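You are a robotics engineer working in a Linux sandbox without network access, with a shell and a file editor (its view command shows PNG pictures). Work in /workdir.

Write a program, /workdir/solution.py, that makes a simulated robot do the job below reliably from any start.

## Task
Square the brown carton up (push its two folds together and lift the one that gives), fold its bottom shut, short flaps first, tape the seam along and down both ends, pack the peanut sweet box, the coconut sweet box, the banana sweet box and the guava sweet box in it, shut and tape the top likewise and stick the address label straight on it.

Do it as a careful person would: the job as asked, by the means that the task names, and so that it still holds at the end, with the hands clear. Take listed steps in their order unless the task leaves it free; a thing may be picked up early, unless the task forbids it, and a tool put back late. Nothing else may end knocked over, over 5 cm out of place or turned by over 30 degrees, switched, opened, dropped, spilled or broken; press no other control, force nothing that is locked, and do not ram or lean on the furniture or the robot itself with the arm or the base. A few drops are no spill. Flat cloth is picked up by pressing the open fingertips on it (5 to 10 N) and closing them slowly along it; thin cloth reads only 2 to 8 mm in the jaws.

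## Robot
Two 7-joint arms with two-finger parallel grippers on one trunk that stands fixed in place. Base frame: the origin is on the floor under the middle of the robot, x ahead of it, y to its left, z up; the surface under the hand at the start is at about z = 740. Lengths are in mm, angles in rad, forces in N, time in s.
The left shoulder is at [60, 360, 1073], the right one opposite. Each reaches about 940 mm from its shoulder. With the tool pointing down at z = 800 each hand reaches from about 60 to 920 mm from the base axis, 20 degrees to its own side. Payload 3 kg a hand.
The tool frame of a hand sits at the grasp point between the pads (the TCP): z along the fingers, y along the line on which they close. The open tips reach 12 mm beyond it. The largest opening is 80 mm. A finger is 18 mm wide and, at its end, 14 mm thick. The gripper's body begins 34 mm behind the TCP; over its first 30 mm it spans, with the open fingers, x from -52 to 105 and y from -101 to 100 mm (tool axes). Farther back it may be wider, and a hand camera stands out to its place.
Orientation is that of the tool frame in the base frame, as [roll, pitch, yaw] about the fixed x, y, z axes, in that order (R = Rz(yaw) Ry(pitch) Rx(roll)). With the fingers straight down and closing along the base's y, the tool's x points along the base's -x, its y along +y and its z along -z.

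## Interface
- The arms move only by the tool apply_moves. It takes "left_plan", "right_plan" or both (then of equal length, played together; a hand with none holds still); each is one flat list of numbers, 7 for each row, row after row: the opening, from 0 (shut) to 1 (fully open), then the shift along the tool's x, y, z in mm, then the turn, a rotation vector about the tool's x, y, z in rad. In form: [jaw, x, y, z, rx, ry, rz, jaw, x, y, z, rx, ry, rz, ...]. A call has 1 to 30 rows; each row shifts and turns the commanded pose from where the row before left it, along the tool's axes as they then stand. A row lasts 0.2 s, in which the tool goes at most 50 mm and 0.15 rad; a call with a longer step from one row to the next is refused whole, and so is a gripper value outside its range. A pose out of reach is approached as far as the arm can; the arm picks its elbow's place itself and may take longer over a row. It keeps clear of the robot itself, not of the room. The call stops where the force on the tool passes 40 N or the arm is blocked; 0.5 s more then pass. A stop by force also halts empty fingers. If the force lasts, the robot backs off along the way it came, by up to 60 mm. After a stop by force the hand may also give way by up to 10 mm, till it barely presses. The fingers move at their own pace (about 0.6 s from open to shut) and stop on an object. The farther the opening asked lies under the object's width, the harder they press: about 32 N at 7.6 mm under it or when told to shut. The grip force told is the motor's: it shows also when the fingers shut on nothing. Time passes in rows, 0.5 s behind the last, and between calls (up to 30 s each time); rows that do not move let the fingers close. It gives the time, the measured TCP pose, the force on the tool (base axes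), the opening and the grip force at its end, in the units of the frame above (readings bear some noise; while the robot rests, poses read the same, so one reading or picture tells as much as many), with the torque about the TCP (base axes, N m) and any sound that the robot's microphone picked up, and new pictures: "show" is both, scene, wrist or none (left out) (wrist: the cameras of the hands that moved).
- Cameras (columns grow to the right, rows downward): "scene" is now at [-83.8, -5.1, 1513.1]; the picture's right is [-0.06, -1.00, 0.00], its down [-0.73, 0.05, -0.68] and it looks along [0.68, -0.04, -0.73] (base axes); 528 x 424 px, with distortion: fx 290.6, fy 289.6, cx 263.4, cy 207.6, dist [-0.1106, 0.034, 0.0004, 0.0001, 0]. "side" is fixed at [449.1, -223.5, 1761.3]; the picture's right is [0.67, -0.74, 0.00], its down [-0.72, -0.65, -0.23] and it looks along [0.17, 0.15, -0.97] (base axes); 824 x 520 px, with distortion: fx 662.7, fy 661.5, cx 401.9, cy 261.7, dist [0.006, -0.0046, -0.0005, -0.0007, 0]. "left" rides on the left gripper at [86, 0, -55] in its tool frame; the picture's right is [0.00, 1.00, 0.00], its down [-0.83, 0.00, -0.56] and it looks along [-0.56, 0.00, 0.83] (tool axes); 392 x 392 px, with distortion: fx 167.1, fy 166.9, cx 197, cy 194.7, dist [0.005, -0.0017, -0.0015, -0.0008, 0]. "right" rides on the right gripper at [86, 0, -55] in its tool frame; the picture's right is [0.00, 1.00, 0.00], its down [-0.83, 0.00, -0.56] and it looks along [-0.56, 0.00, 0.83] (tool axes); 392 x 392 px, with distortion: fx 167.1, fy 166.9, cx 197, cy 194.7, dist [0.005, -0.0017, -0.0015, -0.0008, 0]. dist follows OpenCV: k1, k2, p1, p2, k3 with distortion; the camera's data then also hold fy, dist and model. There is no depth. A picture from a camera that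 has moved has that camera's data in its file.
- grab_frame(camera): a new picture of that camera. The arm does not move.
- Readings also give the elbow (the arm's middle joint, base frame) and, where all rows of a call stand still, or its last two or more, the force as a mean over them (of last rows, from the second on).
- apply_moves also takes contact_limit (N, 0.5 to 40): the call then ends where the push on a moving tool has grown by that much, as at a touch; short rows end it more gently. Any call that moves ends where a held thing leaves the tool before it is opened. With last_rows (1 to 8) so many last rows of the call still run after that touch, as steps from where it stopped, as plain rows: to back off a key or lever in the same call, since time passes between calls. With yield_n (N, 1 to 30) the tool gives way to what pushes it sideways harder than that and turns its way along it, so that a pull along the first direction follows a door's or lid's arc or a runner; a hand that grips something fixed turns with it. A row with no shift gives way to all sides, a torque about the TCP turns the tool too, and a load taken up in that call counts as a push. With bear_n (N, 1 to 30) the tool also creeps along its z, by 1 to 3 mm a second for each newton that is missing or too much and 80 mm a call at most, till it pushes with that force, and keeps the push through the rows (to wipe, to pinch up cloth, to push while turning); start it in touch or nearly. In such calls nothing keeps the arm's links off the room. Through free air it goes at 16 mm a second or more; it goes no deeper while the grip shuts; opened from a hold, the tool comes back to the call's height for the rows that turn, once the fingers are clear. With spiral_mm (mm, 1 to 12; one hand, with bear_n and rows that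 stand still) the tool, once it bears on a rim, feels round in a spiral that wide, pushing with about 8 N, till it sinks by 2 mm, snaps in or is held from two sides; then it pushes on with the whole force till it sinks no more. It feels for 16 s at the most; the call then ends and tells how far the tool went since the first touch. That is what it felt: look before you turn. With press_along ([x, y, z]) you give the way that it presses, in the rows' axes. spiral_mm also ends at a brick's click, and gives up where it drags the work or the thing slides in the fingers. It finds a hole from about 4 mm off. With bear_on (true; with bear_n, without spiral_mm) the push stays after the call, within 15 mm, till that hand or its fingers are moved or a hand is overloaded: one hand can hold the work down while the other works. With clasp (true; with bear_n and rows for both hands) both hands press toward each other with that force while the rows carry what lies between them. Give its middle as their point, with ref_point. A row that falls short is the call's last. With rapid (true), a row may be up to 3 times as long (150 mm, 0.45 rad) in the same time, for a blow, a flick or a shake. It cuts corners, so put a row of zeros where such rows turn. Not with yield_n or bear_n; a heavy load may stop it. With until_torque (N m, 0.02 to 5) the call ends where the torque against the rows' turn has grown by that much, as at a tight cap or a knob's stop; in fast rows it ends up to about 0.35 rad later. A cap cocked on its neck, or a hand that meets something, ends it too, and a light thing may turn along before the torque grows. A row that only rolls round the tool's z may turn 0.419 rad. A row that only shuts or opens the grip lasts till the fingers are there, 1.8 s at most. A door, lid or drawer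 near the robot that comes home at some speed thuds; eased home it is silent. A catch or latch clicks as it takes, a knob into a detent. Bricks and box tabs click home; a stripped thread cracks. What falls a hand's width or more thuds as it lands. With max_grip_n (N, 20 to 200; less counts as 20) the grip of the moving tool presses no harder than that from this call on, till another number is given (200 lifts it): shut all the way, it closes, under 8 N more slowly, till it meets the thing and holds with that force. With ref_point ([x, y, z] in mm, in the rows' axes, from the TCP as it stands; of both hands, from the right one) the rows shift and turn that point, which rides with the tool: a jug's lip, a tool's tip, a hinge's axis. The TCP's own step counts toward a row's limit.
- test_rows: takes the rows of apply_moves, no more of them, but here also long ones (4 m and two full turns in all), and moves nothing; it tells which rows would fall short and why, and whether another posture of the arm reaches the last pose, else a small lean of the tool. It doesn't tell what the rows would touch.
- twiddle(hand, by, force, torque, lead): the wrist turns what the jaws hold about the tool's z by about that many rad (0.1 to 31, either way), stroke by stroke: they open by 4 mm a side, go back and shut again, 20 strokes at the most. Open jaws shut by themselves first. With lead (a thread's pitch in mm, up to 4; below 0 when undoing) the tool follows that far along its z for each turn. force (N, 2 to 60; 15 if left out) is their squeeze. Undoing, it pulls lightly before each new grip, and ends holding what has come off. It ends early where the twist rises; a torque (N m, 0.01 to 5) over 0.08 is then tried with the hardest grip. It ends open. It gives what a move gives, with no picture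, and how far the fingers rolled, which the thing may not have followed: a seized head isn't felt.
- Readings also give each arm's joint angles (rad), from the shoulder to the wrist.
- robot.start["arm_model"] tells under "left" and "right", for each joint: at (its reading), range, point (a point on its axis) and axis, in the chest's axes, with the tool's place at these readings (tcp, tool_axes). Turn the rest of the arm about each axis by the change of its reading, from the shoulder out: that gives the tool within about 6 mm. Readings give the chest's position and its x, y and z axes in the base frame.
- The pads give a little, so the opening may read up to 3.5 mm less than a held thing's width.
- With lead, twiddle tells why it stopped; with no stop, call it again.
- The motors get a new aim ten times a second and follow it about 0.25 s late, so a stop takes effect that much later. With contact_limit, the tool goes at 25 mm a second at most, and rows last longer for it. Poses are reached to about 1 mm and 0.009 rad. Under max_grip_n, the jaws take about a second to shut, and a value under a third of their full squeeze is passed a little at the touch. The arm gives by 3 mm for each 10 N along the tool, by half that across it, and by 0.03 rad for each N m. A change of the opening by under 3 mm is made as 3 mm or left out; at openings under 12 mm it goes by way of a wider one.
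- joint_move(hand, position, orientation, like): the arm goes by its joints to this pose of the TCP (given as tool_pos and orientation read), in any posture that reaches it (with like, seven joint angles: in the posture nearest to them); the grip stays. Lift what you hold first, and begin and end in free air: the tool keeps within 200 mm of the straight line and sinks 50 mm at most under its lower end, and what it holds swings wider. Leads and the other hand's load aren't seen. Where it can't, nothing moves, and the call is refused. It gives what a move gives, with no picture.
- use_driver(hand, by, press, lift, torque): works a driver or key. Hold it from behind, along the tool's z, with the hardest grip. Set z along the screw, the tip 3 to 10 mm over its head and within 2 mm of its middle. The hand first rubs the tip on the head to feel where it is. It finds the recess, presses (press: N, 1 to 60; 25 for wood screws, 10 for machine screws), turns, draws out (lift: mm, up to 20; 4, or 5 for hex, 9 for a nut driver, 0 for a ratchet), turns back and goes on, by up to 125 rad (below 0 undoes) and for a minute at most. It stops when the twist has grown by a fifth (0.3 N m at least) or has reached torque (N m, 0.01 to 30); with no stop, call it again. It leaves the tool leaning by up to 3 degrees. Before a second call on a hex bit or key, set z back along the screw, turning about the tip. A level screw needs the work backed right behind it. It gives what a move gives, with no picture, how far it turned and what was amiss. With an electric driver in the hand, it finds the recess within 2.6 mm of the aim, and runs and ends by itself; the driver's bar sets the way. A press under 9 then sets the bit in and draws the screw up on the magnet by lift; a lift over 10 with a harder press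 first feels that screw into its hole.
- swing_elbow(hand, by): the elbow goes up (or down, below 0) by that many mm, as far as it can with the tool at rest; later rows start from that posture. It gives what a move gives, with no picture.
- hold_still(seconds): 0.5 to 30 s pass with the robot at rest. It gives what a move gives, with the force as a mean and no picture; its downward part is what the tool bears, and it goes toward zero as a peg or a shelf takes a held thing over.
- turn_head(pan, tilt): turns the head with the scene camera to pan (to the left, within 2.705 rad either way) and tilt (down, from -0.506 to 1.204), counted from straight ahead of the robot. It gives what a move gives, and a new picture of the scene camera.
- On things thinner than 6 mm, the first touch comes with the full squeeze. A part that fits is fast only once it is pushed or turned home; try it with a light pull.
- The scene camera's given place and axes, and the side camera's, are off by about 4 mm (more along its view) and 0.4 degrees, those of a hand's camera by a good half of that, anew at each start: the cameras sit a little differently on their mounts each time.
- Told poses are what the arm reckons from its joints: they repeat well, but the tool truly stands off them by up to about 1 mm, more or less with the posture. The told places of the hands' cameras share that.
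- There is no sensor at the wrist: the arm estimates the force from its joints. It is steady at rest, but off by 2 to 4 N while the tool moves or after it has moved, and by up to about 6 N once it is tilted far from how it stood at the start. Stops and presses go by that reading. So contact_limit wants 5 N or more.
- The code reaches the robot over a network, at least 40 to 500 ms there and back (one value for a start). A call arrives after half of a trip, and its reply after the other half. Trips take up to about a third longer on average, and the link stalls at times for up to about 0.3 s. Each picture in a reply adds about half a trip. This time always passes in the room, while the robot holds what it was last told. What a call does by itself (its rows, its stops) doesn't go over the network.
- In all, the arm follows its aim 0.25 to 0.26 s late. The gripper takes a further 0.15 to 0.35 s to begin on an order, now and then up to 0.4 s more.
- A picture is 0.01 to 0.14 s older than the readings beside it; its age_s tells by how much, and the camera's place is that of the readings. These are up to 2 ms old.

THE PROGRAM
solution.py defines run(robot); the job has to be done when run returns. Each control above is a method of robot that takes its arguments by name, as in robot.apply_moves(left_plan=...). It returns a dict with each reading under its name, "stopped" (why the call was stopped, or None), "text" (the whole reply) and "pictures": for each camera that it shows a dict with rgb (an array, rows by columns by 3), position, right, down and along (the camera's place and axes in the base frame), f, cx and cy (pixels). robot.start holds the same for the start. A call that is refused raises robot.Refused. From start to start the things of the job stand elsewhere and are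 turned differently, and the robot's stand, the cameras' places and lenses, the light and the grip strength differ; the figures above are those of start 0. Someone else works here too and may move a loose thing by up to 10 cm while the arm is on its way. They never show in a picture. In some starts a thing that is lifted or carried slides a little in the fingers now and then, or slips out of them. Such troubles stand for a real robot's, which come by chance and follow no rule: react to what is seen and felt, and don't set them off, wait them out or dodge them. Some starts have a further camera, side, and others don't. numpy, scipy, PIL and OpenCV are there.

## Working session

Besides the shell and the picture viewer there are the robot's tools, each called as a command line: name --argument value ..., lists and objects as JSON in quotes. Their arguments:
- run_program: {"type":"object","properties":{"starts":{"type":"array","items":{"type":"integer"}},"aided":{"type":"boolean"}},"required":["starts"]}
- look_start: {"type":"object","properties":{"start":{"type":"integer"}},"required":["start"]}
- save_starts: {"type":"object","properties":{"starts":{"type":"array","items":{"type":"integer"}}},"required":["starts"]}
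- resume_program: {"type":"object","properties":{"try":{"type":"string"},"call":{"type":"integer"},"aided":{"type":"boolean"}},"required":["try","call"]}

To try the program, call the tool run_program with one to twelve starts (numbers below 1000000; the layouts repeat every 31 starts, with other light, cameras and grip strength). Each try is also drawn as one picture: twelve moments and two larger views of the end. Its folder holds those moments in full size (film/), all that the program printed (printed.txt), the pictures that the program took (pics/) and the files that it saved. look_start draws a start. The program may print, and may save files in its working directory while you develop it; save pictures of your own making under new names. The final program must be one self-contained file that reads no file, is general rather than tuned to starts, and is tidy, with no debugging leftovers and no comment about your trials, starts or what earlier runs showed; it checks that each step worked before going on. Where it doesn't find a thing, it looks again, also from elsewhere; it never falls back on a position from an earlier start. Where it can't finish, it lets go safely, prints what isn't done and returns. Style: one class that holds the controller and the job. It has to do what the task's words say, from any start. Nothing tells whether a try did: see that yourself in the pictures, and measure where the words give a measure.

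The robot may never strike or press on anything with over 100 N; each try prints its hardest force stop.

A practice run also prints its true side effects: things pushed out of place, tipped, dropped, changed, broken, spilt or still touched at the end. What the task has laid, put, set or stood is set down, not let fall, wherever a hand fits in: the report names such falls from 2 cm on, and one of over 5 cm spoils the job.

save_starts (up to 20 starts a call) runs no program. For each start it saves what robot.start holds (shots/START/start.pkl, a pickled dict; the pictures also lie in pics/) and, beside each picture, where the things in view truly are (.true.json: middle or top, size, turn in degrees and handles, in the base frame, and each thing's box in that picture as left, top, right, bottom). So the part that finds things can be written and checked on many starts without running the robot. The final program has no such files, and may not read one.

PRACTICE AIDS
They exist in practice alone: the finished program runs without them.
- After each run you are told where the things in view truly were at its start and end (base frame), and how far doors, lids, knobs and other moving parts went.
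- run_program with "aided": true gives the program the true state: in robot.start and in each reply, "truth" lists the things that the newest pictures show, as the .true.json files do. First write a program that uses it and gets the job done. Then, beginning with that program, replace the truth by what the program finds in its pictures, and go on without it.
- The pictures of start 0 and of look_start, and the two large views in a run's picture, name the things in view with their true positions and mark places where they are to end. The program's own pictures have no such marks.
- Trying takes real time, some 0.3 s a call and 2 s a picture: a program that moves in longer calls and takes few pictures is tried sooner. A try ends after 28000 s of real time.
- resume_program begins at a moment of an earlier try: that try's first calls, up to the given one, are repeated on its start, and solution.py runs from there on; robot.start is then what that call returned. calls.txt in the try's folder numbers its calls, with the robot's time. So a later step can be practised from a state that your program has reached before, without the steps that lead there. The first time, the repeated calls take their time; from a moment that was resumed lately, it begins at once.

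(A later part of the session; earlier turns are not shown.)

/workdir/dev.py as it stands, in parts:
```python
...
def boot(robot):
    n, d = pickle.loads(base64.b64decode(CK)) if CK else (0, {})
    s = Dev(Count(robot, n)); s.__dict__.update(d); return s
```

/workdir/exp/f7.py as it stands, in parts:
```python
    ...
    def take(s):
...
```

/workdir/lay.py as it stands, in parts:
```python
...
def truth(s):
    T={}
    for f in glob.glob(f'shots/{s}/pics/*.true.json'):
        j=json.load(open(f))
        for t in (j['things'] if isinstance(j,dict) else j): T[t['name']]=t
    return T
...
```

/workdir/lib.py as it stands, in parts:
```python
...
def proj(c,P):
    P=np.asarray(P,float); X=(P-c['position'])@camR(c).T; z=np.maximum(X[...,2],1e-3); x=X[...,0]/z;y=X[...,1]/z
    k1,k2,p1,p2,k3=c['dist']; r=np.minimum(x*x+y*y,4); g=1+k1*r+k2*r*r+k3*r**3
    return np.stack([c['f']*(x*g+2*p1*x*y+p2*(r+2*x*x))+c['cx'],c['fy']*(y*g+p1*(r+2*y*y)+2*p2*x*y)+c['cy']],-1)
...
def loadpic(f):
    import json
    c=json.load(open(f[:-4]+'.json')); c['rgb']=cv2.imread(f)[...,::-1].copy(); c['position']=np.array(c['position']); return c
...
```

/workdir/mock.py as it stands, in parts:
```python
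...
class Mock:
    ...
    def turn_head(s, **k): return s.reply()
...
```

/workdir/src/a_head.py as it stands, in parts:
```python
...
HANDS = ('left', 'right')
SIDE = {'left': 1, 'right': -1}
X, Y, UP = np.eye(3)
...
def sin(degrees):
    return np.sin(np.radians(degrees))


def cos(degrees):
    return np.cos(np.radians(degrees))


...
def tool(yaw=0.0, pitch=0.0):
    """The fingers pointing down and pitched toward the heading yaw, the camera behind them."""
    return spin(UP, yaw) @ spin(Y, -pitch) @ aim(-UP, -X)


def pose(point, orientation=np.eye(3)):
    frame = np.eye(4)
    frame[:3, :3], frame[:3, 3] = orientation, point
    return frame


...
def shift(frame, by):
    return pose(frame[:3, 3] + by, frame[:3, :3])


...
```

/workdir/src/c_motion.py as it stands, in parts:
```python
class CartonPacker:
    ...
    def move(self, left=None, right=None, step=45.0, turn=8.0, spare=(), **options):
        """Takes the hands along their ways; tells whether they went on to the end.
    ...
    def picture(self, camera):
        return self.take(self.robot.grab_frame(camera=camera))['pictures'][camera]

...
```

```bash
cd /workdir && for e in 18 20 21 22 31 32 35; do echo "#### $e"; cat exp/e$e.py; done; grep -n "def tdir" -A6 lib.py; grep -n "def palm" -A10 lib.py; grep -n "def fit_truth" -A25 lib.py
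```

```text
#### 18

def run(robot):
    s=Base(robot); q=dict(quiet=True)
    C=pose([556,-105,740],Rz(D(-90.4)))
    P=lambda *a:(C@V(*a,1))[:3]
    def L(x,pitch=0,z=1):
        R=tdir(-90.4,pitch); return pose(P(x,0,z+max(0,18*np.sin(D(pitch))))-R@V(-9,0,12),R)
    A=V(-9,-40,12); B=V(-9,40,12)
    def hook(x,z,tilt=15,pt=A):
        R=Rv(-D(tilt)*C[:3,0])@tdir(89.6-45,0); y=20 if pt is A else 20-56
        return pose(P(x,y,z)-R@pt,R)
    print(handpts(hook(255,4))[:,2].min(),np.linalg.inv(C)@hook(255,4)@V(*B,1))
    s.go(left=[(L(-115,0,100),.75),L(-115,0,20)],right=[hook(267,100),hook(267,25)],**q)
    s.go(left=L(-115),right=hook(267,4),step=8,**q)
    s.go(left=L(-91,0,.5),right=hook(241,4),step=3)
    sh=lambda t:np.interp(t,[25,65],[0,127])
    b=lambda t:np.interp(t,[10,25,40],[28,4,1])/2
    def arc(t): return hook(105+150*np.cos(D(t))+3.5*np.sin(D(t))-b(t)+sh(t),max(4,150*np.sin(D(t))-5))
    def left(t):
        p=np.interp(t,[35,65],[0,22]); T=L(-105,p); pts=(handpts(T)-C[:3,3])@C[:3,:3]; pts=pts[pts[:,2]<150]; a=D(t)
        pen=((pts[:,0]+105)*np.sin(a)-(pts[:,2]-3.5)*np.cos(a)+3.5).max()/np.sin(a)
        return L(-105-(max(0,pen) if t>45 else 0)+b(t)+sh(t),p)
    s.go(right=[arc(5),arc(10)],step=2,**q); fit_truth(s,tag='10')
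    s.go(left=[left(t) for t in(15,20,25)],right=[arc(t) for t in(15,20,25)],step=4,**q)
    ths=np.arange(30,86,5)
    s.go(left=[left(t) for t in ths],right=[arc(t) for t in ths],step=10,**q); fit_truth(s,tag='85')
    x=(np.linalg.inv(C)@s.cmd['right']@V(*B,1))[0]
    s.go(right=[hook(x,154,6,B),hook(x,154,-4,B)],step=3,turn=.05,**q); fit_truth(s,tag='pressed')
    s.go(left=[shift(s.cmd['left'],0,15,0),shift(s.cmd['left'],0,60,60),shift(s.cmd['left'],0,160,150)],**q)
    x0=x-150*np.cos(D(85))
    top=lambda t,lead=0,dz=-3:hook(x0+150*np.cos(D(t))-lead,7+150*np.sin(D(t))+dz,-4,B)
    for tm,hold in((128,0),(128,0),(128,8),(128,25),(140,0)):
        s.go(right=[top(t,np.interp(t,[90,105],[0,4]),np.interp(t,[100,tm],[-3,-1])) for t in np.linspace(90,tm,8)],step=16,**q)
        if hold: s.take(robot.hold_still(seconds=hold))
        fit_truth(s,tag=tm)
        s.go(right=[top(t,0,0) for t in np.linspace(tm,88,8)]+[top(88,0,20)],step=16,**q); K,th=fit_truth(s,tag='rest')
        if th>86 or th<70: break
        c=(np.linalg.inv(C)@K)[0,3]-75*np.cos(D(th)); x0=c+50
        s.go(right=[top(th,0,10),top(th,0,-2)],step=5,**q)
    s.go(right=top(th,0,60),**q)
#### 20

def run(robot):
    s=Base(robot); q=dict(quiet=True)
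    C=pose([556,-105,740],Rz(D(-90.4)))
    P=lambda *a:(C@V(*a,1))[:3]
    def L(x,pitch=0,z=1):
        R=tdir(-90.4,pitch); return pose(P(x,0,z+max(0,18*np.sin(D(pitch))))-R@V(-9,0,12),R)
    A=V(-9,-40,12); B=V(-9,40,12)
    def hook(x,z,tilt=15,pt=A):
        R=Rv(-D(tilt)*C[:3,0])@tdir(89.6-45,0); y=20 if pt is A else 20-56
        return pose(P(x,y,z)-R@pt,R)
    sh=lambda t:np.interp(t,[25,65],[0,127])
    b=lambda t:np.interp(t,[10,25,40],[28,2,0])/2
    def arc(t): return hook(105+150*np.cos(D(t))+3.5*np.sin(D(t))-b(t)+sh(t),max(4,150*np.sin(D(t))-5))
    def left(t):
        p=np.interp(t,[35,65],[0,22]); T=L(-105,p); pts=(handpts(T)-C[:3,3])@C[:3,:3]; pts=pts[pts[:,2]<150]; a=D(t)
        pen=((pts[:,0]+105)*np.sin(a)-(pts[:,2]-3.5)*np.cos(a)+3.5).max()/np.sin(a)
        return L(-105-(max(0,pen) if t>45 else 0)+b(t)+sh(t),p,np.interp(t,[15,25],[1,3]))
    s.go(left=[left(t) for t in(15,20,25)],right=[arc(t) for t in(15,20,25)],step=4,**q)
    ths=np.arange(30,86,5)
    s.go(left=[left(t) for t in ths],right=[arc(t) for t in ths],step=10,**q); fit_truth(s,tag='85')
    x=(np.linalg.inv(C)@s.cmd['right']@V(*B,1))[0]
    s.go(right=[hook(x,154,6,B),hook(x,154,-4,B)],step=3,turn=.05,**q); fit_truth(s,tag='pressed')
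    s.go(left=[shift(s.cmd['left'],0,15,0),shift(s.cmd['left'],0,60,60),shift(s.cmd['left'],0,160,150)],**q)
    x0=x-150*np.cos(D(85))
    top=lambda t,lead=0,dz=-3:hook(x0+150*np.cos(D(t))-lead,7+150*np.sin(D(t))+dz,-4,B)
    for tm,hold in((128,0),(128,0),(128,8),(128,25),(140,0)):
        s.go(right=[top(t,np.interp(t,[90,105],[0,4]),np.interp(t,[100,tm],[-3,-1])) for t in np.linspace(90,tm,8)],step=16,**q)
        if hold: s.take(robot.hold_still(seconds=hold))
        fit_truth(s,tag=tm)
        s.go(right=[top(t,0,0) for t in np.linspace(tm,88,8)]+[top(88,0,20)],step=16,**q); K,th=fit_truth(s,tag='rest')
        if th>86 or th<70: break
        c=(np.linalg.inv(C)@K)[0,3]-75*np.cos(D(th)); x0=c+50
        s.go(right=[top(th,0,10),top(th,0,-2)],step=5,**q)
    s.go(right=top(th,0,60),**q)
#### 21

def run(robot):
    s=Base(robot); q=dict(quiet=True)
    C=pose([556,-105,740],Rz(D(-90.4)))
    P=lambda *a:(C@V(*a,1))[:3]
    def L(x,pitch=0,z=1):
        R=tdir(-90.4,pitch); return pose(P(x,0,z+max(0,18*np.sin(D(pitch))))-R@V(-9,0,12),R)
    A=V(-9,-40,12); B=V(-9,40,12)
    def hook(x,z,tilt=15,pt=A):
        R=Rv(-D(tilt)*C[:3,0])@tdir(89.6-45,0); y=20 if pt is A else 20-56
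        return pose(P(x,y,z)-R@pt,R)
    sh=lambda t:np.interp(t,[25,65],[0,127])
    b=lambda t:np.interp(t,[10,25,40],[28,2,0])/2
    def arc(t): return hook(105+150*np.cos(D(t))+3.5*np.sin(D(t))-b(t)+sh(t),max(4,150*np.sin(D(t))-5))
    def left(t):
        p=np.interp(t,[35,65],[0,22]); T=L(-105,p); pts=(handpts(T)-C[:3,3])@C[:3,:3]; pts=pts[pts[:,2]<150]; a=D(t)
        pen=((pts[:,0]+105)*np.sin(a)-(pts[:,2]-3.5)*np.cos(a)+3.5).max()/np.sin(a)
        return L(-105-(max(0,pen) if t>45 else 0)+b(t)+sh(t),p,np.interp(t,[15,25],[1,3]))
    s.go(left=[left(t) for t in(90,95)],right=[arc(t) for t in(90,95)],step=10,**q); fit_truth(s,tag='95')
    x=(np.linalg.inv(C)@s.cmd['right']@V(*B,1))[0]
    s.go(right=[hook(x,151.5,8,B)],step=3,turn=.05,**q); fit_truth(s,tag='pressed')
    s.go(left=[shift(s.cmd['left'],0,15,0),shift(s.cmd['left'],0,60,60),shift(s.cmd['left'],0,160,150)],**q)
    s.go(right=hook(x,152,-4,B),turn=.07,**q); fit_truth(s,tag='alone')
    x0=x-150*np.cos(D(92))
    top=lambda t,lead=0,dz=-3:hook(x0+150*np.cos(D(t))-lead,7+150*np.sin(D(t))+dz,-4,B)
    for tm,hold in((128,0),(128,0),(128,8),(128,25),(140,0)):
        s.go(right=[top(t,np.interp(t,[90,105],[0,4]),np.interp(t,[100,tm],[-5,-1])) for t in np.linspace(92,tm,8)],step=16,**q)
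        if hold: s.take(robot.hold_still(seconds=hold))
        fit_truth(s,tag=tm)
        s.go(right=[top(t,0,0) for t in np.linspace(tm,88,8)]+[top(88,0,20)],step=16,**q); K,th=fit_truth(s,tag='rest')
        if th>86 or th<70: break
        c=(np.linalg.inv(C)@K)[0,3]-75*np.cos(D(th)); x0=c+50
        s.go(right=[top(th,0,10),top(th,0,-4)],step=5,**q)
    s.go(right=top(th,0,60),**q)
#### 22

def run(robot):
    s=Base(robot); q=dict(quiet=True)
    C=pose([556,-105,740],Rz(D(-90.4)))
    P=lambda *a:(C@V(*a,1))[:3]
    def L(x,pitch=0,z=1):
        R=tdir(-90.4,pitch); return pose(P(x,0,z+max(0,18*np.sin(D(pitch))))-R@V(-9,0,12),R)
    A=V(-9,-40,12); B=V(-9,40,12)
    def hook(x,z,tilt=15,pt=A):
        R=Rv(-D(tilt)*C[:3,0])@tdir(89.6-45,0); y=20 if pt is A else 20-56
        return pose(P(x,y,z)-R@pt,R)
    sh=lambda t:np.interp(t,[25,65],[0,127])
    b=lambda t:np.interp(t,[10,25,40],[28,2,0])/2
    def arc(t): return hook(105+150*np.cos(D(t))+3.5*np.sin(D(t))-b(t)+sh(t),max(4,150*np.sin(D(t))-5))
    def left(t):
        p=np.interp(t,[35,65],[0,22]); T=L(-105,p); pts=(handpts(T)-C[:3,3])@C[:3,:3]; pts=pts[pts[:,2]<150]; a=D(t)
        pen=((pts[:,0]+105)*np.sin(a)-(pts[:,2]-3.5)*np.cos(a)+3.5).max()/np.sin(a)
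        return L(-105-(max(0,pen) if t>45 else 0)+b(t)+sh(t),p,np.interp(t,[15,25],[1,3]))
    x=(np.linalg.inv(C)@s.cmd['right']@V(*B,1))[0]; x0=x-150*np.cos(D(128))+4
    top=lambda t,lead=0,dz=-3:hook(x0+150*np.cos(D(t))-lead,7+150*np.sin(D(t))+dz,-4,B)
    s.take(robot.hold_still(seconds=20)); fit_truth(s,tag='held')
    s.go(right=[top(t,0,0) for t in np.linspace(128,88,8)]+[top(88,0,40)],step=16,**q); K,th=fit_truth(s,tag='rest')
    s.take(robot.hold_still(seconds=10)); fit_truth(s,tag='later')
#### 31

def run(robot):
    s=Base(robot); q=dict(quiet=True)
    K,th=fit_truth(s,tag='start'); c=K[:3,3]; ex=K[:3,0]; ez=K[:3,2]; up=V(0,0,1)
    pitch,psi=D(22),D(-25)
    f=np.cos(pitch)*ez-np.sin(pitch)*up; e=-ex
    G=pose(c-51*ez+76.5*up-66*f,aim(np.cos(psi)*f+np.sin(psi)*e,np.sin(psi)*f-np.cos(psi)*e))
    s.go(left=pose([480,250,1020],tdir(-30,0)),right=(shift(G,-28*ez+V(0,0,45)),1))
    s.go(right=[shift(G,-28*ez),G],step=20)
    s.grip(right=0); fit_truth(s,tag='pinched')
    lift=lambda t:np.interp(t,[0,15,45,70,90],[0,45,75,75,68])
    path=lambda t:shift(about(G,c,e*D(t)),0,0,lift(t))
    s.go(right=[path(t) for t in(5,10,15,30,45)],step=15,turn=.07); fit_truth(s,tag=45)
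    s.go(right=[path(t) for t in(60,75,84)],step=15,turn=.07); K,th=fit_truth(s,tag=84)
#### 32

def run(robot):
    s=Base(robot); q=dict(quiet=True); up=V(0,0,1); sg={'left':1,'right':-1}
    K,th=fit_truth(s,tag='start')
    if abs(K[2,2])<.9: K=pose([539,-227,905],aim([-.21,-.01,-.98],[0,-1,0]))
    K1=pose([560,-200,740+127+8],aim(-up,[0,-1,0]))
    s.go(right=K1@np.linalg.inv(K)@s.cmd['right'],step=10,turn=.06,**q); fit_truth(s,tag='upright')
    s.go(right=shift(s.cmd['right'],0,0,-8),step=3,**q); fit_truth(s,tag='down')
    s.grip(right=.5,**q); s.go(right=s.cmd['right']@pose([0,0,-60],np.eye(3)),**q); K,th=fit_truth(s,cams=('side','scene'),tag='free')
    if abs(K[2,2])<.9: K=shift(K1,0,0,-8)
    c=K[:3,3]; el=-K[:3,0]
    def T(h,phi,back=0):
        P,n=flap(c+sg[h]*106.75*el+47*up+V(-12,0,0),-sg[h]*el,phi,np.interp(phi,[0,55,80],[62,55,35]))
        return touch(Rv([-sg[h]*D(35),0,0])@DOWN,P+back*n,n)
    s.go(**{h:[(shift(T(h,0,40),0,0,60),0),T(h,0,20),T(h,0,5)] for h in H})
    for phis in((0,5,10),(15,20,30),(40,50,60),(70,80,90)):
        s.go(**{h:[T(h,p) for p in phis] for h in H},step=4,**q); fit_truth(s,cams=('side','scene'),tag=phis[-1])
    s.go(**{h:[T(h,p) for p in(80,70,60,50)]+[shift(T(h,50),0,0,60)] for h in H},step=10,**q); fit_truth(s,cams=('side','scene'),tag='free')
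#### 35

def run(robot):
    s=Base(robot); q=dict(quiet=True); up=V(0,0,1); sg={'left':1,'right':-1}
    K,th=fit_truth(s,tag='start'); c=K[:3,3]; el=-K[:3,0]; ew=np.cross(el,up)
    G=pose(c+76.75*ew+(51+64)*up,aim(-up,-el))
    s.go(**{h:shift(s.cmd[h],0,sg[h]*40,110) for h in H},**q)
    s.go(left=pose([480,200,1050],tdir(-30,0)),right=[(shift(G,0,-120,90),.4),shift(G,0,0,60),G],**q)
    s.grip(right=0,**q)
    s.go(right=[shift(about(G,c,[0,0,-D(t)]),0,0,7) for t in(0,30,60,91)],turn=.1,**q)
    s.go(right=shift(s.cmd['right'],0,0,-7),step=3,**q); s.grip(right=.4,**q); s.go(right=shift(s.cmd['right'],0,0,50),**q)
    K,th=fit_truth(s,tag='turned'); c=K[:3,3]; ew=V(0,1,0)
    if abs(K[0,0])>.9: ew=np.cross(up,K[:3,0])*np.sign(K[0,0])
    def T(h,phi,back=0,dx=0,lean=42):
        P,n=flap(c+sg[h]*76.75*ew+51*up+V(dx,0,0),-sg[h]*ew,phi,np.interp(phi,[0,45,80],[66,55,40]))
        return touch(Rv([-sg[h]*D(lean),0,0])@DOWN,P+back*n,n)
    L=pose(c+42*ew+(48+12-3)*up,aim(-up,ew))
    s.go(left=[(shift(L,0,100,130),1),shift(L,0,0,120),shift(L,0,0,40)],right=[(shift(T('right',0,40),0,0,60),0),T('right',0,20),T('right',0,5)])
    s.go(left=L,step=8); fit_truth(s,cams=('side','scene'),tag='held')
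    for phis in((0,5,10),(15,20,30),(40,50,60),(70,80,88)):
        o=s.go(right=[T('right',p) for p in phis],step=4,contact_limit=20,**q); fit_truth(s,cams=('side','scene'),tag=phis[-1])
        if o['stopped']: return
    s.go(right=shift(s.cmd['right'],0,0,-4),step=2)
    s.go(left=[shift(L,0,0,120),(shift(T('left',0,40),0,0,80),0),T('left',0,20),T('left',0,5)]); fit_truth(s,cams=('side','scene'),tag='left out')
    for phis in((0,5,10),(15,20,30),(40,50,60),(70,80,88)):
        o=s.go(left=[T('left',p) for p in phis],step=4,contact_limit=20,**q); fit_truth(s,cams=('side','scene'),tag=phis[-1])
        if o['stopped']: return
    s.take(robot.hold_still(seconds=10))
    s.go(**{h:[T(h,p) for p in(80,70,60,50,40,30)]+[shift(T(h,30),0,sg[h]*50,80)] for h in H},step=10,**q); fit_truth(s,cams=('side','scene'),tag='free')
174:def tdir(yaw,pitch,roll=0):
175-    """tool pointing down, pitched by `pitch` deg toward heading `yaw` deg; camera behind/below; then rolled about tool z"""
176-    return Rz(D(yaw))@Rv([0,-D(pitch),0])@DOWN@Rz(D(roll))
177-
178-HANDPTS=np.array([[x,y,z] for x in(-20,20) for y in(-102,-50,0,50,102) for z in(-35,-105)]+[[x,y,z] for x in(-53,76,105) for y in(-16,16) for z in(-47,-84)]+[[x,y,12] for x in(-9,9) for y in(-54,54)]+[[47*np.cos(a),47*np.sin(a),z] for a in np.arange(0,6.2,.8) for z in(-115,-180,-250)],float)
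179-def handpts(T): return HANDPTS@T[:3,:3].T+T[:3,3]
180-
221:def palm(p,n,u,a,cam=-1):
222-    """fingertips' edge at p on a wall with inward normal n, the tool leaning by a along u; cam=-1: camera away from wall"""
223-    n=unit(n); u=unit(u); a=D(a); R=aim(np.cos(a)*n+np.sin(a)*u,cam*(np.sin(a)*n-np.cos(a)*u))
224-    return pose(p-R@V(9*cam,0,12),R)
225-
226-def rowsof(c,Ts,j=.5):
227-    flat=[]
228-    for T in Ts:
229-        d=np.linalg.inv(c)@T; flat+=[float(j),*map(float,d[:3,3]),*map(float,Rot.from_matrix(d[:3,:3]).as_rotvec())]; c=T
230-    return flat
231-
198:def fit_truth(s,cams=('side',),tag=''):
199-    """box frame K: centre of tube, x = left->right wall, z = bottom->top ; theta"""
200-    if hasattr(type(s.r),'put') and 'K' in s.mem: return s.mem['K'],s.mem['th']
201-    s.truth={}
202-    for c in cams: s.grab(c)
203-    t={n[13:]:v for n,v in s.truth.items() if n.startswith('brown carton')}
204-    w=[v['now'] if 'back' not in n else 180-v['now'] for n,v in t.items() if n.endswith('wall')]
205-    th=D(np.mean(w)) if w else D(90); e=V(np.cos(th),0,np.sin(th)); n=V(-np.sin(th),0,np.cos(th))
206-    mid={'front':V(0,0,-1.75),'back':150*e+V(0,0,1.75),'left':V(-105,0,0)+75*e+1.75*n,'right':V(105,0,0)+75*e-1.75*n}
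207-    A=[];B=[]
208-    for k,v in t.items():
209-        p=k.split()
210-        if k=='': A.append(mid['front']);B.append(v['centre'])
211-        elif p[-1]=='wall': A.append(mid[p[0]]);B.append(v['centre'])
212-        elif p[-1]=='flap': A.append(mid[p[0]]+V(0,(51 if p[0] in('front','back') else 47)*(1 if p[1]=='top' else -1),0));B.append(v['pivot'])
213-    A=np.array(A)-75*e;B=np.array(B,float)
214-    R=Rot.align_vectors(B-B.mean(0),A-A.mean(0))[0].as_matrix(); c=B.mean(0)-R@A.mean(0)
215-    K=pose(c,np.c_[R[:,0],-R[:,2],R[:,1]])
216-    sh=lambda n:''.join(w[0] if w not in('back','bottom') else {'back':'k','bottom':'B'}[w] for w in n.split()[:2])
217-    print(f" == {tag} c={np.round(c)} x={np.round(K[:3,0],2)} z={np.round(K[:3,2],2)} th={np.degrees(th):.1f}",' '.join(f"{sh(n)}={v['now']:.0f}" for n,v in sorted(t.items()) if n.endswith('flap')),'Fl',s.F('left'),'Fr',s.F('right'))
218-    s.mem['K']=K; s.mem['th']=np.degrees(th); s.take({})
219-    return K,np.degrees(th)
220-
221-def palm(p,n,u,a,cam=-1):
222-    """fingertips' edge at p on a wall with inward normal n, the tool leaning by a along u; cam=-1: camera away from wall"""
223-    n=unit(n); u=unit(u); a=D(a); R=aim(np.cos(a)*n+np.sin(a)*u,cam*(np.sin(a)*n-np.cos(a)*u))
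```

View /workdir/v/lay0.png

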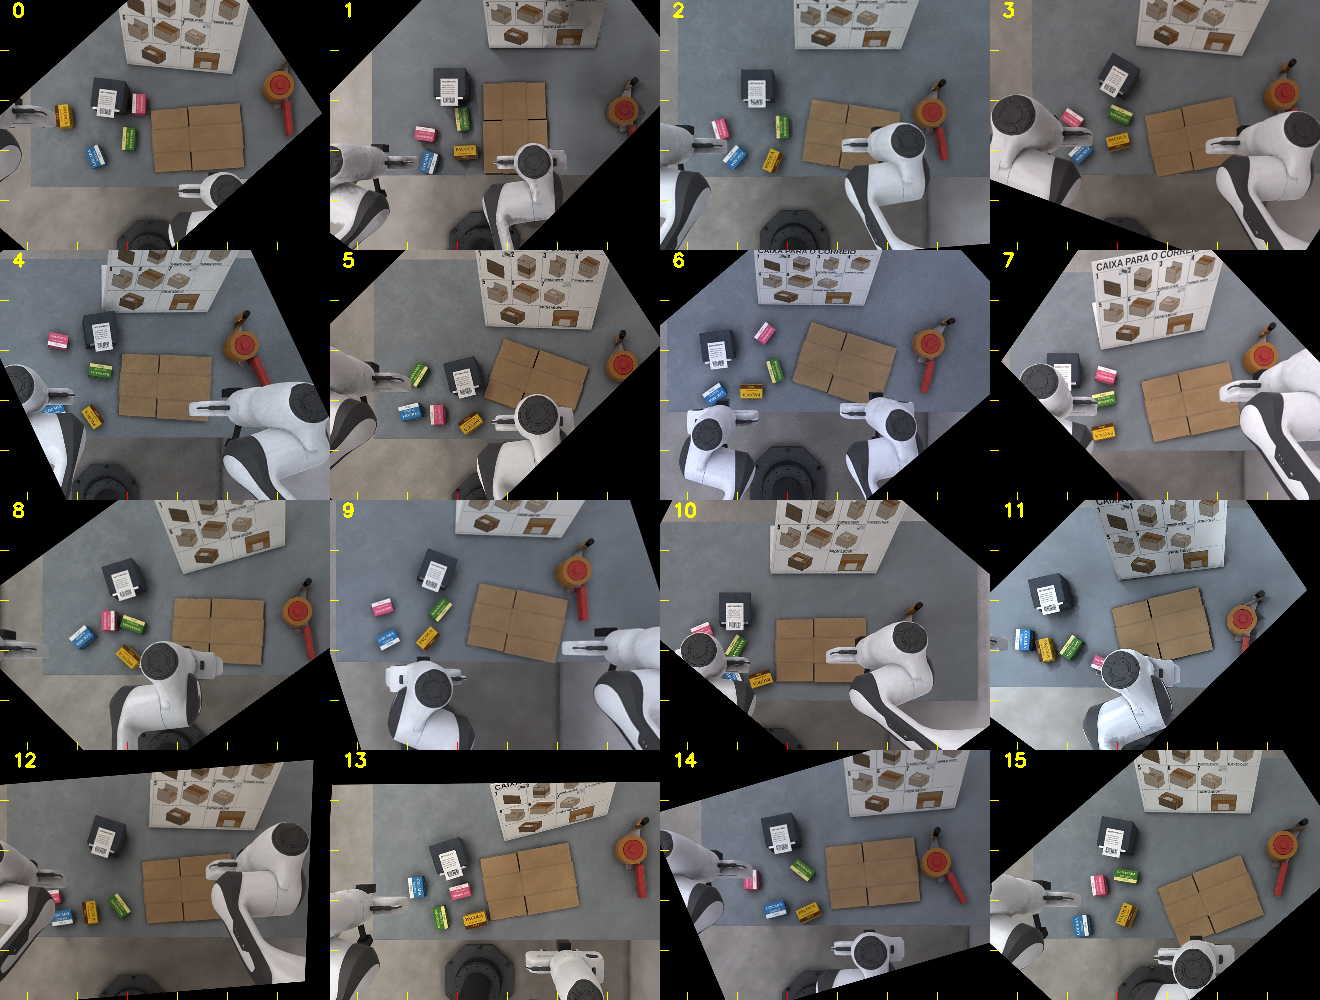

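View /workdir/v/lay1.png

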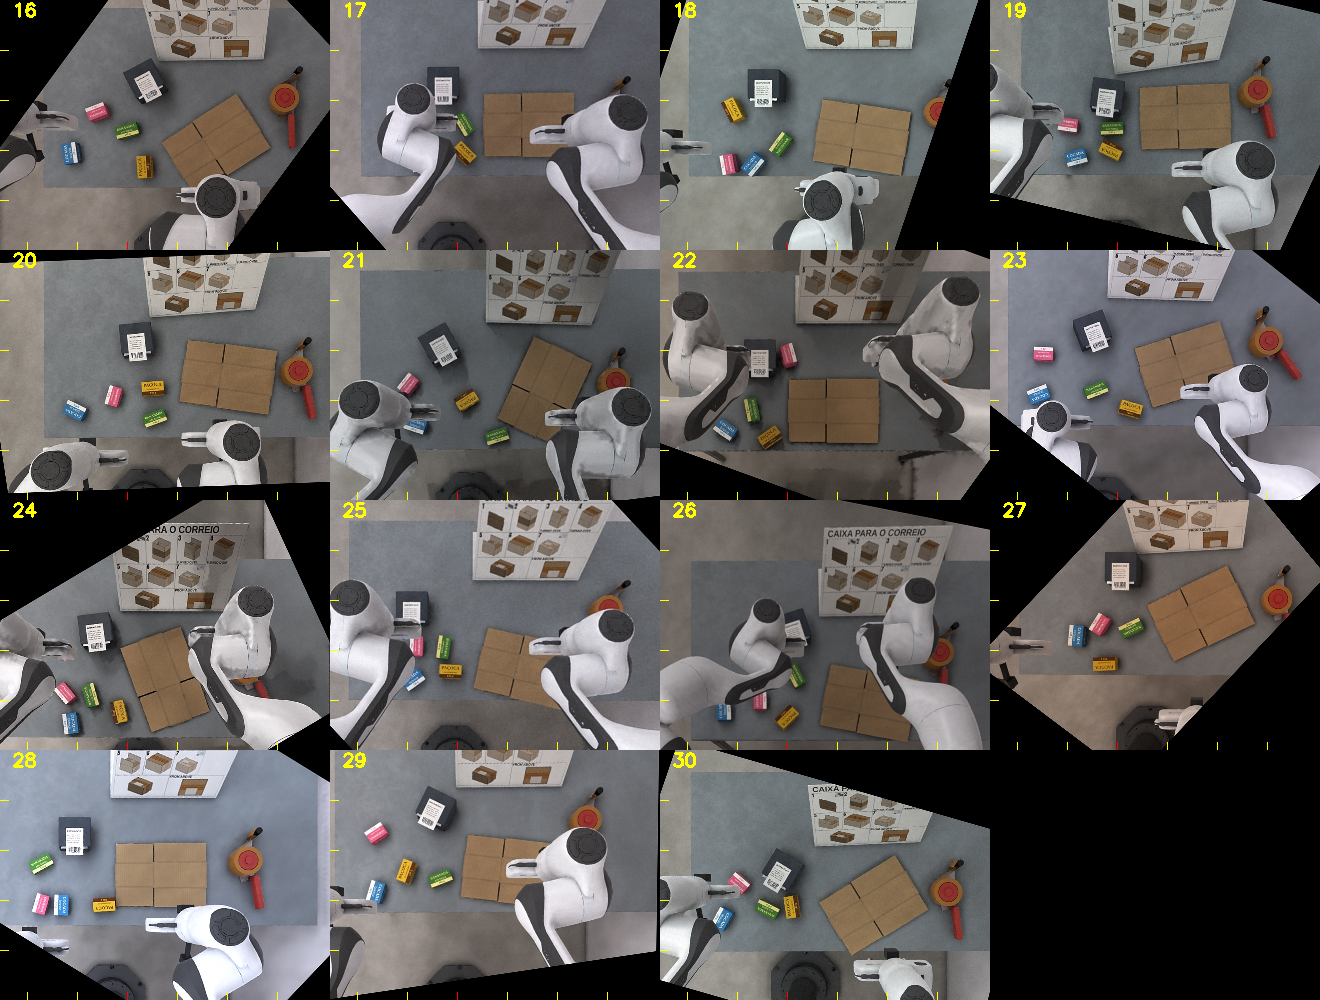

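```bash
cd /workdir && cat lay.py | head -30; cat mock.py; python3 - <<'EOF'
exec(open('lay.py').read().split("if __name__")[0]) if False else None
import json,glob,numpy as np
for s in range(31):
    T={}
    for f in glob.glob(f'shots/{s}/pics/*.true.json'):
        j=json.load(open(f))
        for t in (j['things'] if isinstance(j,dict) else j): T[t['name']]=t
    c=T['brown carton']; y=np.radians(c['yaw']); m=np.array(c['centre'][:2])+75*np.array([np.cos(y),np.sin(y)])
    g=lambda n:(f"{T[n]['centre'][0]:.0f},{T[n]['centre'][1]:.0f},{T[n]['yaw']:.0f}" if n in T else '-').ljust(14)
    print(str(s).ljust(2),f"flat {m[0]:.0f},{m[1]:.0f},{c['yaw']:.0f}".ljust(20),'feed',g('label feeder'),'gun',g('red tape gun'),'post',g('leaflet'), T.get('leaflet',{}).get('size') if s<2 else '')
EOF
```

```text
import json,glob,numpy as np
def truth(s):
    T={}
    for f in glob.glob(f'shots/{s}/pics/*.true.json'):
        j=json.load(open(f))
        for t in (j['things'] if isinstance(j,dict) else j): T[t['name']]=t
    return T
if __name__=='__main__':
    T=truth(22)
    for n,t in T.items(): print(n,{k:v for k,v in t.items() if k not in('name','box')})
    for s in range(31):
        T=truth(s); o=[]
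        for k,n in (('C','brown carton'),('G','red tape gun'),('L','address label'),('P','leaflet'),('pe','peanut sweet box'),('co','coconut sweet box'),('ba','banana sweet box'),('gu','guava sweet box')):
            t=T.get(n); o.append(f"{k}({t['centre'][0]:.0f},{t['centre'][1]:.0f},{t.get('yaw',0):.0f})" if t else k+'?')
        print(s,' '.join(o))
"""python3 mock.py [run call]: runs solution.py against a kinematic mock (no contact, no pictures)."""
import sys, re, glob, os, pickle, numpy as np, runpy
from scipy.spatial.transform import Rotation as Rot
import kin, lib
class Mock:
    class Refused(Exception): pass
    def __init__(s, q=None, verbose=True):
        s.q = q or {'left': np.array([0, -.5, 0, 2.6, 0, 1.05, 0.]), 'right': np.array([-.3, -.5, 0, 2.6, 0, 1.05, -.3])}
        s.T = {h: kin.ARM[h].fk(s.q[h])[0] for h in s.q}; s.j = {h: 1. for h in s.q}; s.t = 0; s.start = s.reply(); s.start['arm_model'] = kin.O['arm_model']; s.bad = []; s.verbose = verbose
    def reply(s):
        o = {'t': s.t, 'stopped': None, 'text': '', 'pictures': {k: None for k in ('left', 'right', 'scene', 'side')}}
        for h in s.q:
            o.update({h + '_tool_pos': s.T[h][:3, 3].tolist(), h + '_orientation': Rot.from_matrix(s.T[h][:3, :3]).as_euler('xyz').tolist(), h + '_contact_force': [0, 0, 0],
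                      h + '_finger_gap': s.j[h] * 80, h + '_grip_force': 0, h + '_joint angles': np.round(s.q[h], 2).tolist()})
        return o
    def test_rows(s, **k): return {'text': 'ok'}
    def apply_moves(s, **k):
        for h in s.q:
            if h + '_plan' in k:
                rows = np.reshape(k[h + '_plan'], (-1, 7)); assert len(rows) <= 30; worst = 0
                for r in rows:
                    assert np.linalg.norm(r[1:4]) <= 50 and np.linalg.norm(r[4:]) <= .15 and 0 <= r[0] <= 1
                    s.T[h] = s.T[h] @ lib.pose(r[1:4], lib.Rv(r[4:])); s.j[h] = r[0]
                    s.q[h], n = kin.ARM[h].ik(s.T[h], s.q[h])
                    if n > worst: worst, at = n, (s.T[h][:3, 3].round(), s.q[h].round(2))
                if worst > .01:
                    f = sys._getframe(); names = []
                    while f: names.append(f.f_code.co_name); f = f.f_back
                    s.bad.append((h, names[3] if names[2] == 'move' else names[2], worst))
                    if s.verbose: print('   IK', h, names[2:5], round(worst, 3), *at)
        s.t += len(rows) * .2 + .6; return s.reply()
    def hold_still(s, seconds): s.t += seconds; return s.reply()
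    def joint_move(s, hand, position, orientation, like=None):
        s.T[hand] = lib.pose(position, Rot.from_euler('xyz', orientation).as_matrix()); s.q[hand] = kin.ARM[hand].ik(s.T[hand], like)[0]; return s.reply()
    def grab_frame(s, camera): return s.reply()
    def turn_head(s, **k): return s.reply()
if __name__ == '__main__':
    src = os.path.abspath('solution.py'); os.makedirs('/tmp/mock', exist_ok=True); os.chdir('/tmp/mock')
    g = runpy.run_path(src); D = g['Dev']
    for n in ('note', 'gun_note', 'find_carton', 'true_things', 'sweets', 'feel_roller'): setattr(D, n, lambda *a, **k: None)
    g['run'](Mock())
0  flat 642,-279,-86    feed 792,58,-97     gun -              post -              NoneTraceback (most recent call last):
  File "<stdin>", line 8, in <module>
KeyError: 'brown carton'
```

```bash
cd /workdir && cat > laytab.py <<'EOF'
import json,glob,numpy as np
from lay import truth
def flat(T):
    for n,off in (('brown carton',75),('brown carton back wall',-75),('brown carton left wall',105),('brown carton right wall',-105)):
        if n in T:
            c=T[n]; y=np.radians(c['yaw']); return np.array(c['centre'][:2])+off*np.array([np.cos(y),np.sin(y)]),c['yaw']
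if __name__=='__main__':
  for s in range(31):
    T=truth(s); m,yaw=flat(T)
    g=lambda n:(f"{T[n]['centre'][0]:.0f},{T[n]['centre'][1]:.0f},{T[n].get('yaw',0):.0f}" if n in T else '-').ljust(14)
    print(str(s).ljust(2),f"flat {m[0]:.0f},{m[1]:.0f},{yaw:.0f}".ljust(20),'feed',g('label feeder'),'gun',g('red tape gun'),'post',g('leaflet'))
  print(truth(22)['leaflet'])
EOF
python3 laytab.py
```

```text
0  flat 642,-279,-86    feed 792,58,-97     gun -              post -             Traceback (most recent call last):
  File "/workdir/laytab.py", line 9, in <module>
    T=truth(s); m,yaw=flat(T)
                      ~~~~^^^
  File "/workdir/laytab.py", line 6, in flat
    c=T[n]; y=np.radians(c['yaw']); return np.array(c['centre'][:2])+off*np.array([np.cos(y),np.sin(y)]),c['yaw']
                         ~^^^^^^^
KeyError: 'yaw'
```

```bash
cd /workdir && python3 - <<'EOF'
from lay import truth
for s in (0,1):
  for n,t in truth(s).items(): print(s,n,{k:v for k,v in t.items() if k not in('name','box')}) if 'flap' not in n and 'sweet' not in n else 0
EOF
ls shots/0 shots/0/pics; cat vis.py
```

```text
0 brown carton {'centre': [637.0, -204.0, 742.0], 'size': [210.0, 101.0, 4.0], 'yaw': -86.0, 'tilt': 0, 'foot_top_z': [740.0, 743.0]}
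0 brown carton inside {'top': [592.0, -207.0, 818.0], 'size': [198.0, 138.0], 'yaw': -86.0}
0 address label {'centre': [759.0, 62.0, 815.0], 'size': [64.0, 100.0, 0.0], 'yaw': -97.0, 'tilt': 0, 'foot_top_z': [814.0, 816.0]}
0 brown carton back wall {'centre': [647.0, -353.0, 751.0], 'moves': 'turns', 'axis': [-1.0, -0.07, 0.0], 'pivot': [655.0, -458.0, 749.0], 'now': 178.0, 'shut_open': [90.0, 0.0]}
0 brown carton left wall {'centre': [635.0, -174.0, 748.0], 'moves': 'turns', 'axis': [-1.0, -0.07, 0.0], 'pivot': [640.0, -249.0, 749.0], 'now': 2.0, 'shut_open': [90.0, 0.0]}
0 label feeder {'centre': [792.0, 58.0, 777.0], 'size': [120.0, 118.0, 75.0], 'yaw': -97.0, 'tilt': 0, 'foot_top_z': [740.0, 815.0]}
1 brown carton inside {'top': [763.0, -187.0, 818.0], 'size': [198.0, 138.0], 'yaw': -179.0}
1 address label {'centre': [813.0, 10.0, 815.0], 'size': [64.0, 100.0, 0.0], 'yaw': -90.0, 'tilt': 0, 'foot_top_z': [814.0, 816.0]}
1 brown carton back wall {'centre': [614.0, -234.0, 751.0], 'moves': 'turns', 'axis': [-0.02, 1.0, 0.0], 'pivot': [509.0, -237.0, 749.0], 'now': 178.0, 'shut_open': [90.0, 0.0]}
1 brown carton left wall {'centre': [794.0, -231.0, 748.0], 'moves': 'turns', 'axis': [-0.02, 1.0, 0.0], 'pivot': [719.0, -232.0, 749.0], 'now': 2.0, 'shut_open': [90.0, 0.0]}
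shots/0:
pics
start.pkl

shots/0/pics:
000_left.json
000_left.png
000_left.true.json
000_right.json
000_right.png
000_right.true.json
000_scene.json
000_scene.png
000_scene.true.json
000_side.json
000_side.png
000_side.true.json
import glob, json, pickle, sys
exec(open('/workdir/src/a_head.py').read())
np.set_printoptions(suppress=True, precision=2, linewidth=200)
import lib
def pic(run, n):
    f = glob.glob(f'/workdir/runs/{run}*/pics/{n}*.png')[0]; return lib.loadpic(f)
def draw(im, c, P, col=(0, 255, 0), k=1, closed=False):
    cv2.polylines(im, [np.round((lib.proj(c, P) + .5) * k * 16 - 8).astype(np.int32)], closed, col, 1, cv2.LINE_AA, 4)
def big(c, k): return cv2.resize(c['rgb'][..., ::-1], None, fx=k, fy=k, interpolation=cv2.INTER_CUBIC)
```

```bash
cd /workdir && cat > laytab.py <<'EOF'
import json,glob,numpy as np,cv2,lib
from lay import truth
def flat(T):
    for n,off in (('brown carton',75),('brown carton back wall',-75),('brown carton left wall',105),('brown carton right wall',-105)):
        if n in T:
            c=T[n]; yaw=T['brown carton inside']['yaw']; y=np.radians(yaw); return np.array(c['centre'][:2])+off*np.array([np.cos(y),np.sin(y)]),yaw
def edge(s):
    c=lib.loadpic(f'shots/{s}/pics/000_side.png'); xs=np.arange(200,620,2.); ys=np.arange(-500,300,10.)
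    P=np.array([[x,y,740] for x in xs for y in ys]); uv=lib.proj(c,P).astype(np.float32).reshape(len(xs),len(ys),2)
    im=cv2.remap(c['rgb'].astype(np.float32),uv[...,0],uv[...,1],cv2.INTER_LINEAR,borderValue=(np.nan,)*3)
    r=np.log((im[...,2]+5)/(im[...,0]+5)); d=np.nan_to_num(r[4:]-r[:-4]); return xs[2:-2][np.argmax(np.clip(d,-.1,.1).sum(1))]
if __name__=='__main__':
  for s in range(31):
    T=truth(s); m,yaw=flat(T)
    g=lambda n:(f"{T[n]['centre'][0]:.0f},{T[n]['centre'][1]:.0f},{T[n].get('yaw',0):.0f}" if n in T else '-').ljust(14)
    print(str(s).ljust(2),f"edge {edge(s):.0f} flat {m[0]:.0f},{m[1]:.0f},{yaw:.0f}".ljust(30),'feed',g('label feeder'),'gun',g('red tape gun'),'post',g('leaflet'))
EOF
python3 laytab.py; python3 - <<'EOF'
import sys; sys.path.insert(0,'/workdir')
import os; os.chdir('/workdir')
from lay import truth
for s in range(31):
    T=truth(s)
    if 'leaflet' in T: print(s,T['leaflet']); break
EOF
```

```text
0  edge 456 flat 642,-279,-86     feed 792,58,-97     gun -              post -             
1  edge 500 flat 689,-233,-179    feed -              gun -              post -             
2  edge 494 flat 657,-252,-99     feed -              gun 714,-566,10    post -             
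3  edge 502 flat 642,-303,-79     feed -              gun 768,-648,15    post -             
4  edge 452 flat 652,-146,-94     feed -              gun -              post -             
5  edge 446 flat 672,-310,-109    feed 688,-34,-76    gun -              post -             
6  edge 558 flat 737,-217,-108    feed 810,278,-83    gun -              post -             
7  edge 396 flat 591,-286,-78     feed 704,215,-90    gun -              post -             
8  edge 500 flat 675,-362,-92     feed 863,-8,-72     gun -              post -             
9  edge 554 flat 706,-231,-102    feed -              gun 864,-450,5     post -             
10 edge 398 flat 600,-130,-90     feed 746,210,-90    gun -              post -             
11 edge 452 flat 684,-186,-76     feed 807,238,-77    gun -              post -             
12 edge 452 flat 642,-242,-85     feed 832,81,-107    gun -              post -             
13 edge 442 flat 681,-286,-80     feed 780,21,-72     gun -              post -             
14 edge 500 flat 704,-345,-84     feed 851,6,-79      gun -              post -             
15 edge 446 flat 597,-371,-69     feed 840,-14,-100   gun -              post -             
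16 edge 452 flat 621,-352,-57     feed 854,-88,-62    gun -              post -             
17 edge 498 flat 700,-280,-90     feed 846,60,-90     gun -              post -             
18 edge 496 flat 656,-302,-99     feed 846,60,-90     gun -              post -             
19 edge 500 flat 729,-267,-88     feed 795,40,-97     gun -              post -             
20 edge 452 flat 689,-395,-98     feed -              gun -              post -             
21 edge 406 flat 631,-345,-25     feed 799,61,-61     gun -              post -             
22 edge 396 flat 556,-180,-90     feed 746,110,-90    gun 614,-566,10    post -             
23 edge 496 flat 741,-271,-73     feed -              gun -              post -             
24 edge 252 flat 481,-151,20      feed 657,116,-83    gun 485,-483,24    post -             
25 edge 400 flat 529,-261,-103    feed 748,177,-90    gun -              post -             
26 edge 238 flat 395,-323,-101    feed 665,-18,-72    gun -              post -             
27 edge 502 flat 743,-335,-64     feed 902,-38,-90    gun -              post -             
28 edge 498 flat 700,-130,-90     feed -              gun -              post -             
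29 edge 550 flat 713,-202,-97     feed -              gun -              post -             
30 edge 398 flat 584,-340,-59     feed 725,12,-122    gun 603,-632,7     post -             
```

```bash
cd /workdir
cat > exp/s1.py <<'EOF'

def run(robot):
    s = boot(robot); import json; T = {}
    def shot(c):
        s.truth = {}; s.picture(c); T.update(s.truth)
    s.move(**{h: [shift(s.target[h], max(0, 1080 - s.target[h][2, 3]) * UP), pose((380, 560 * SIDE[h], 1100), tool())] for h in HANDS})
    s.take(robot.turn_head(pan=-0.15, tilt=0.8)); T.update(s.truth)
    s.move(left=pose((640, 150, 1050), tool(0, -10)), right=pose((680, -560, 1050), tool(0, -10)))
    shot('left'); shot('right')
    s.move(left=pose((700, 330, 1050), tool(0, 5)), right=pose((680, -260, 1070), tool(0, 0)))
    shot('left'); shot('right')
    json.dump(T, open('truth.json', 'w'))
EOF
./mk exp/s1.py
```

```text
(no output)
```

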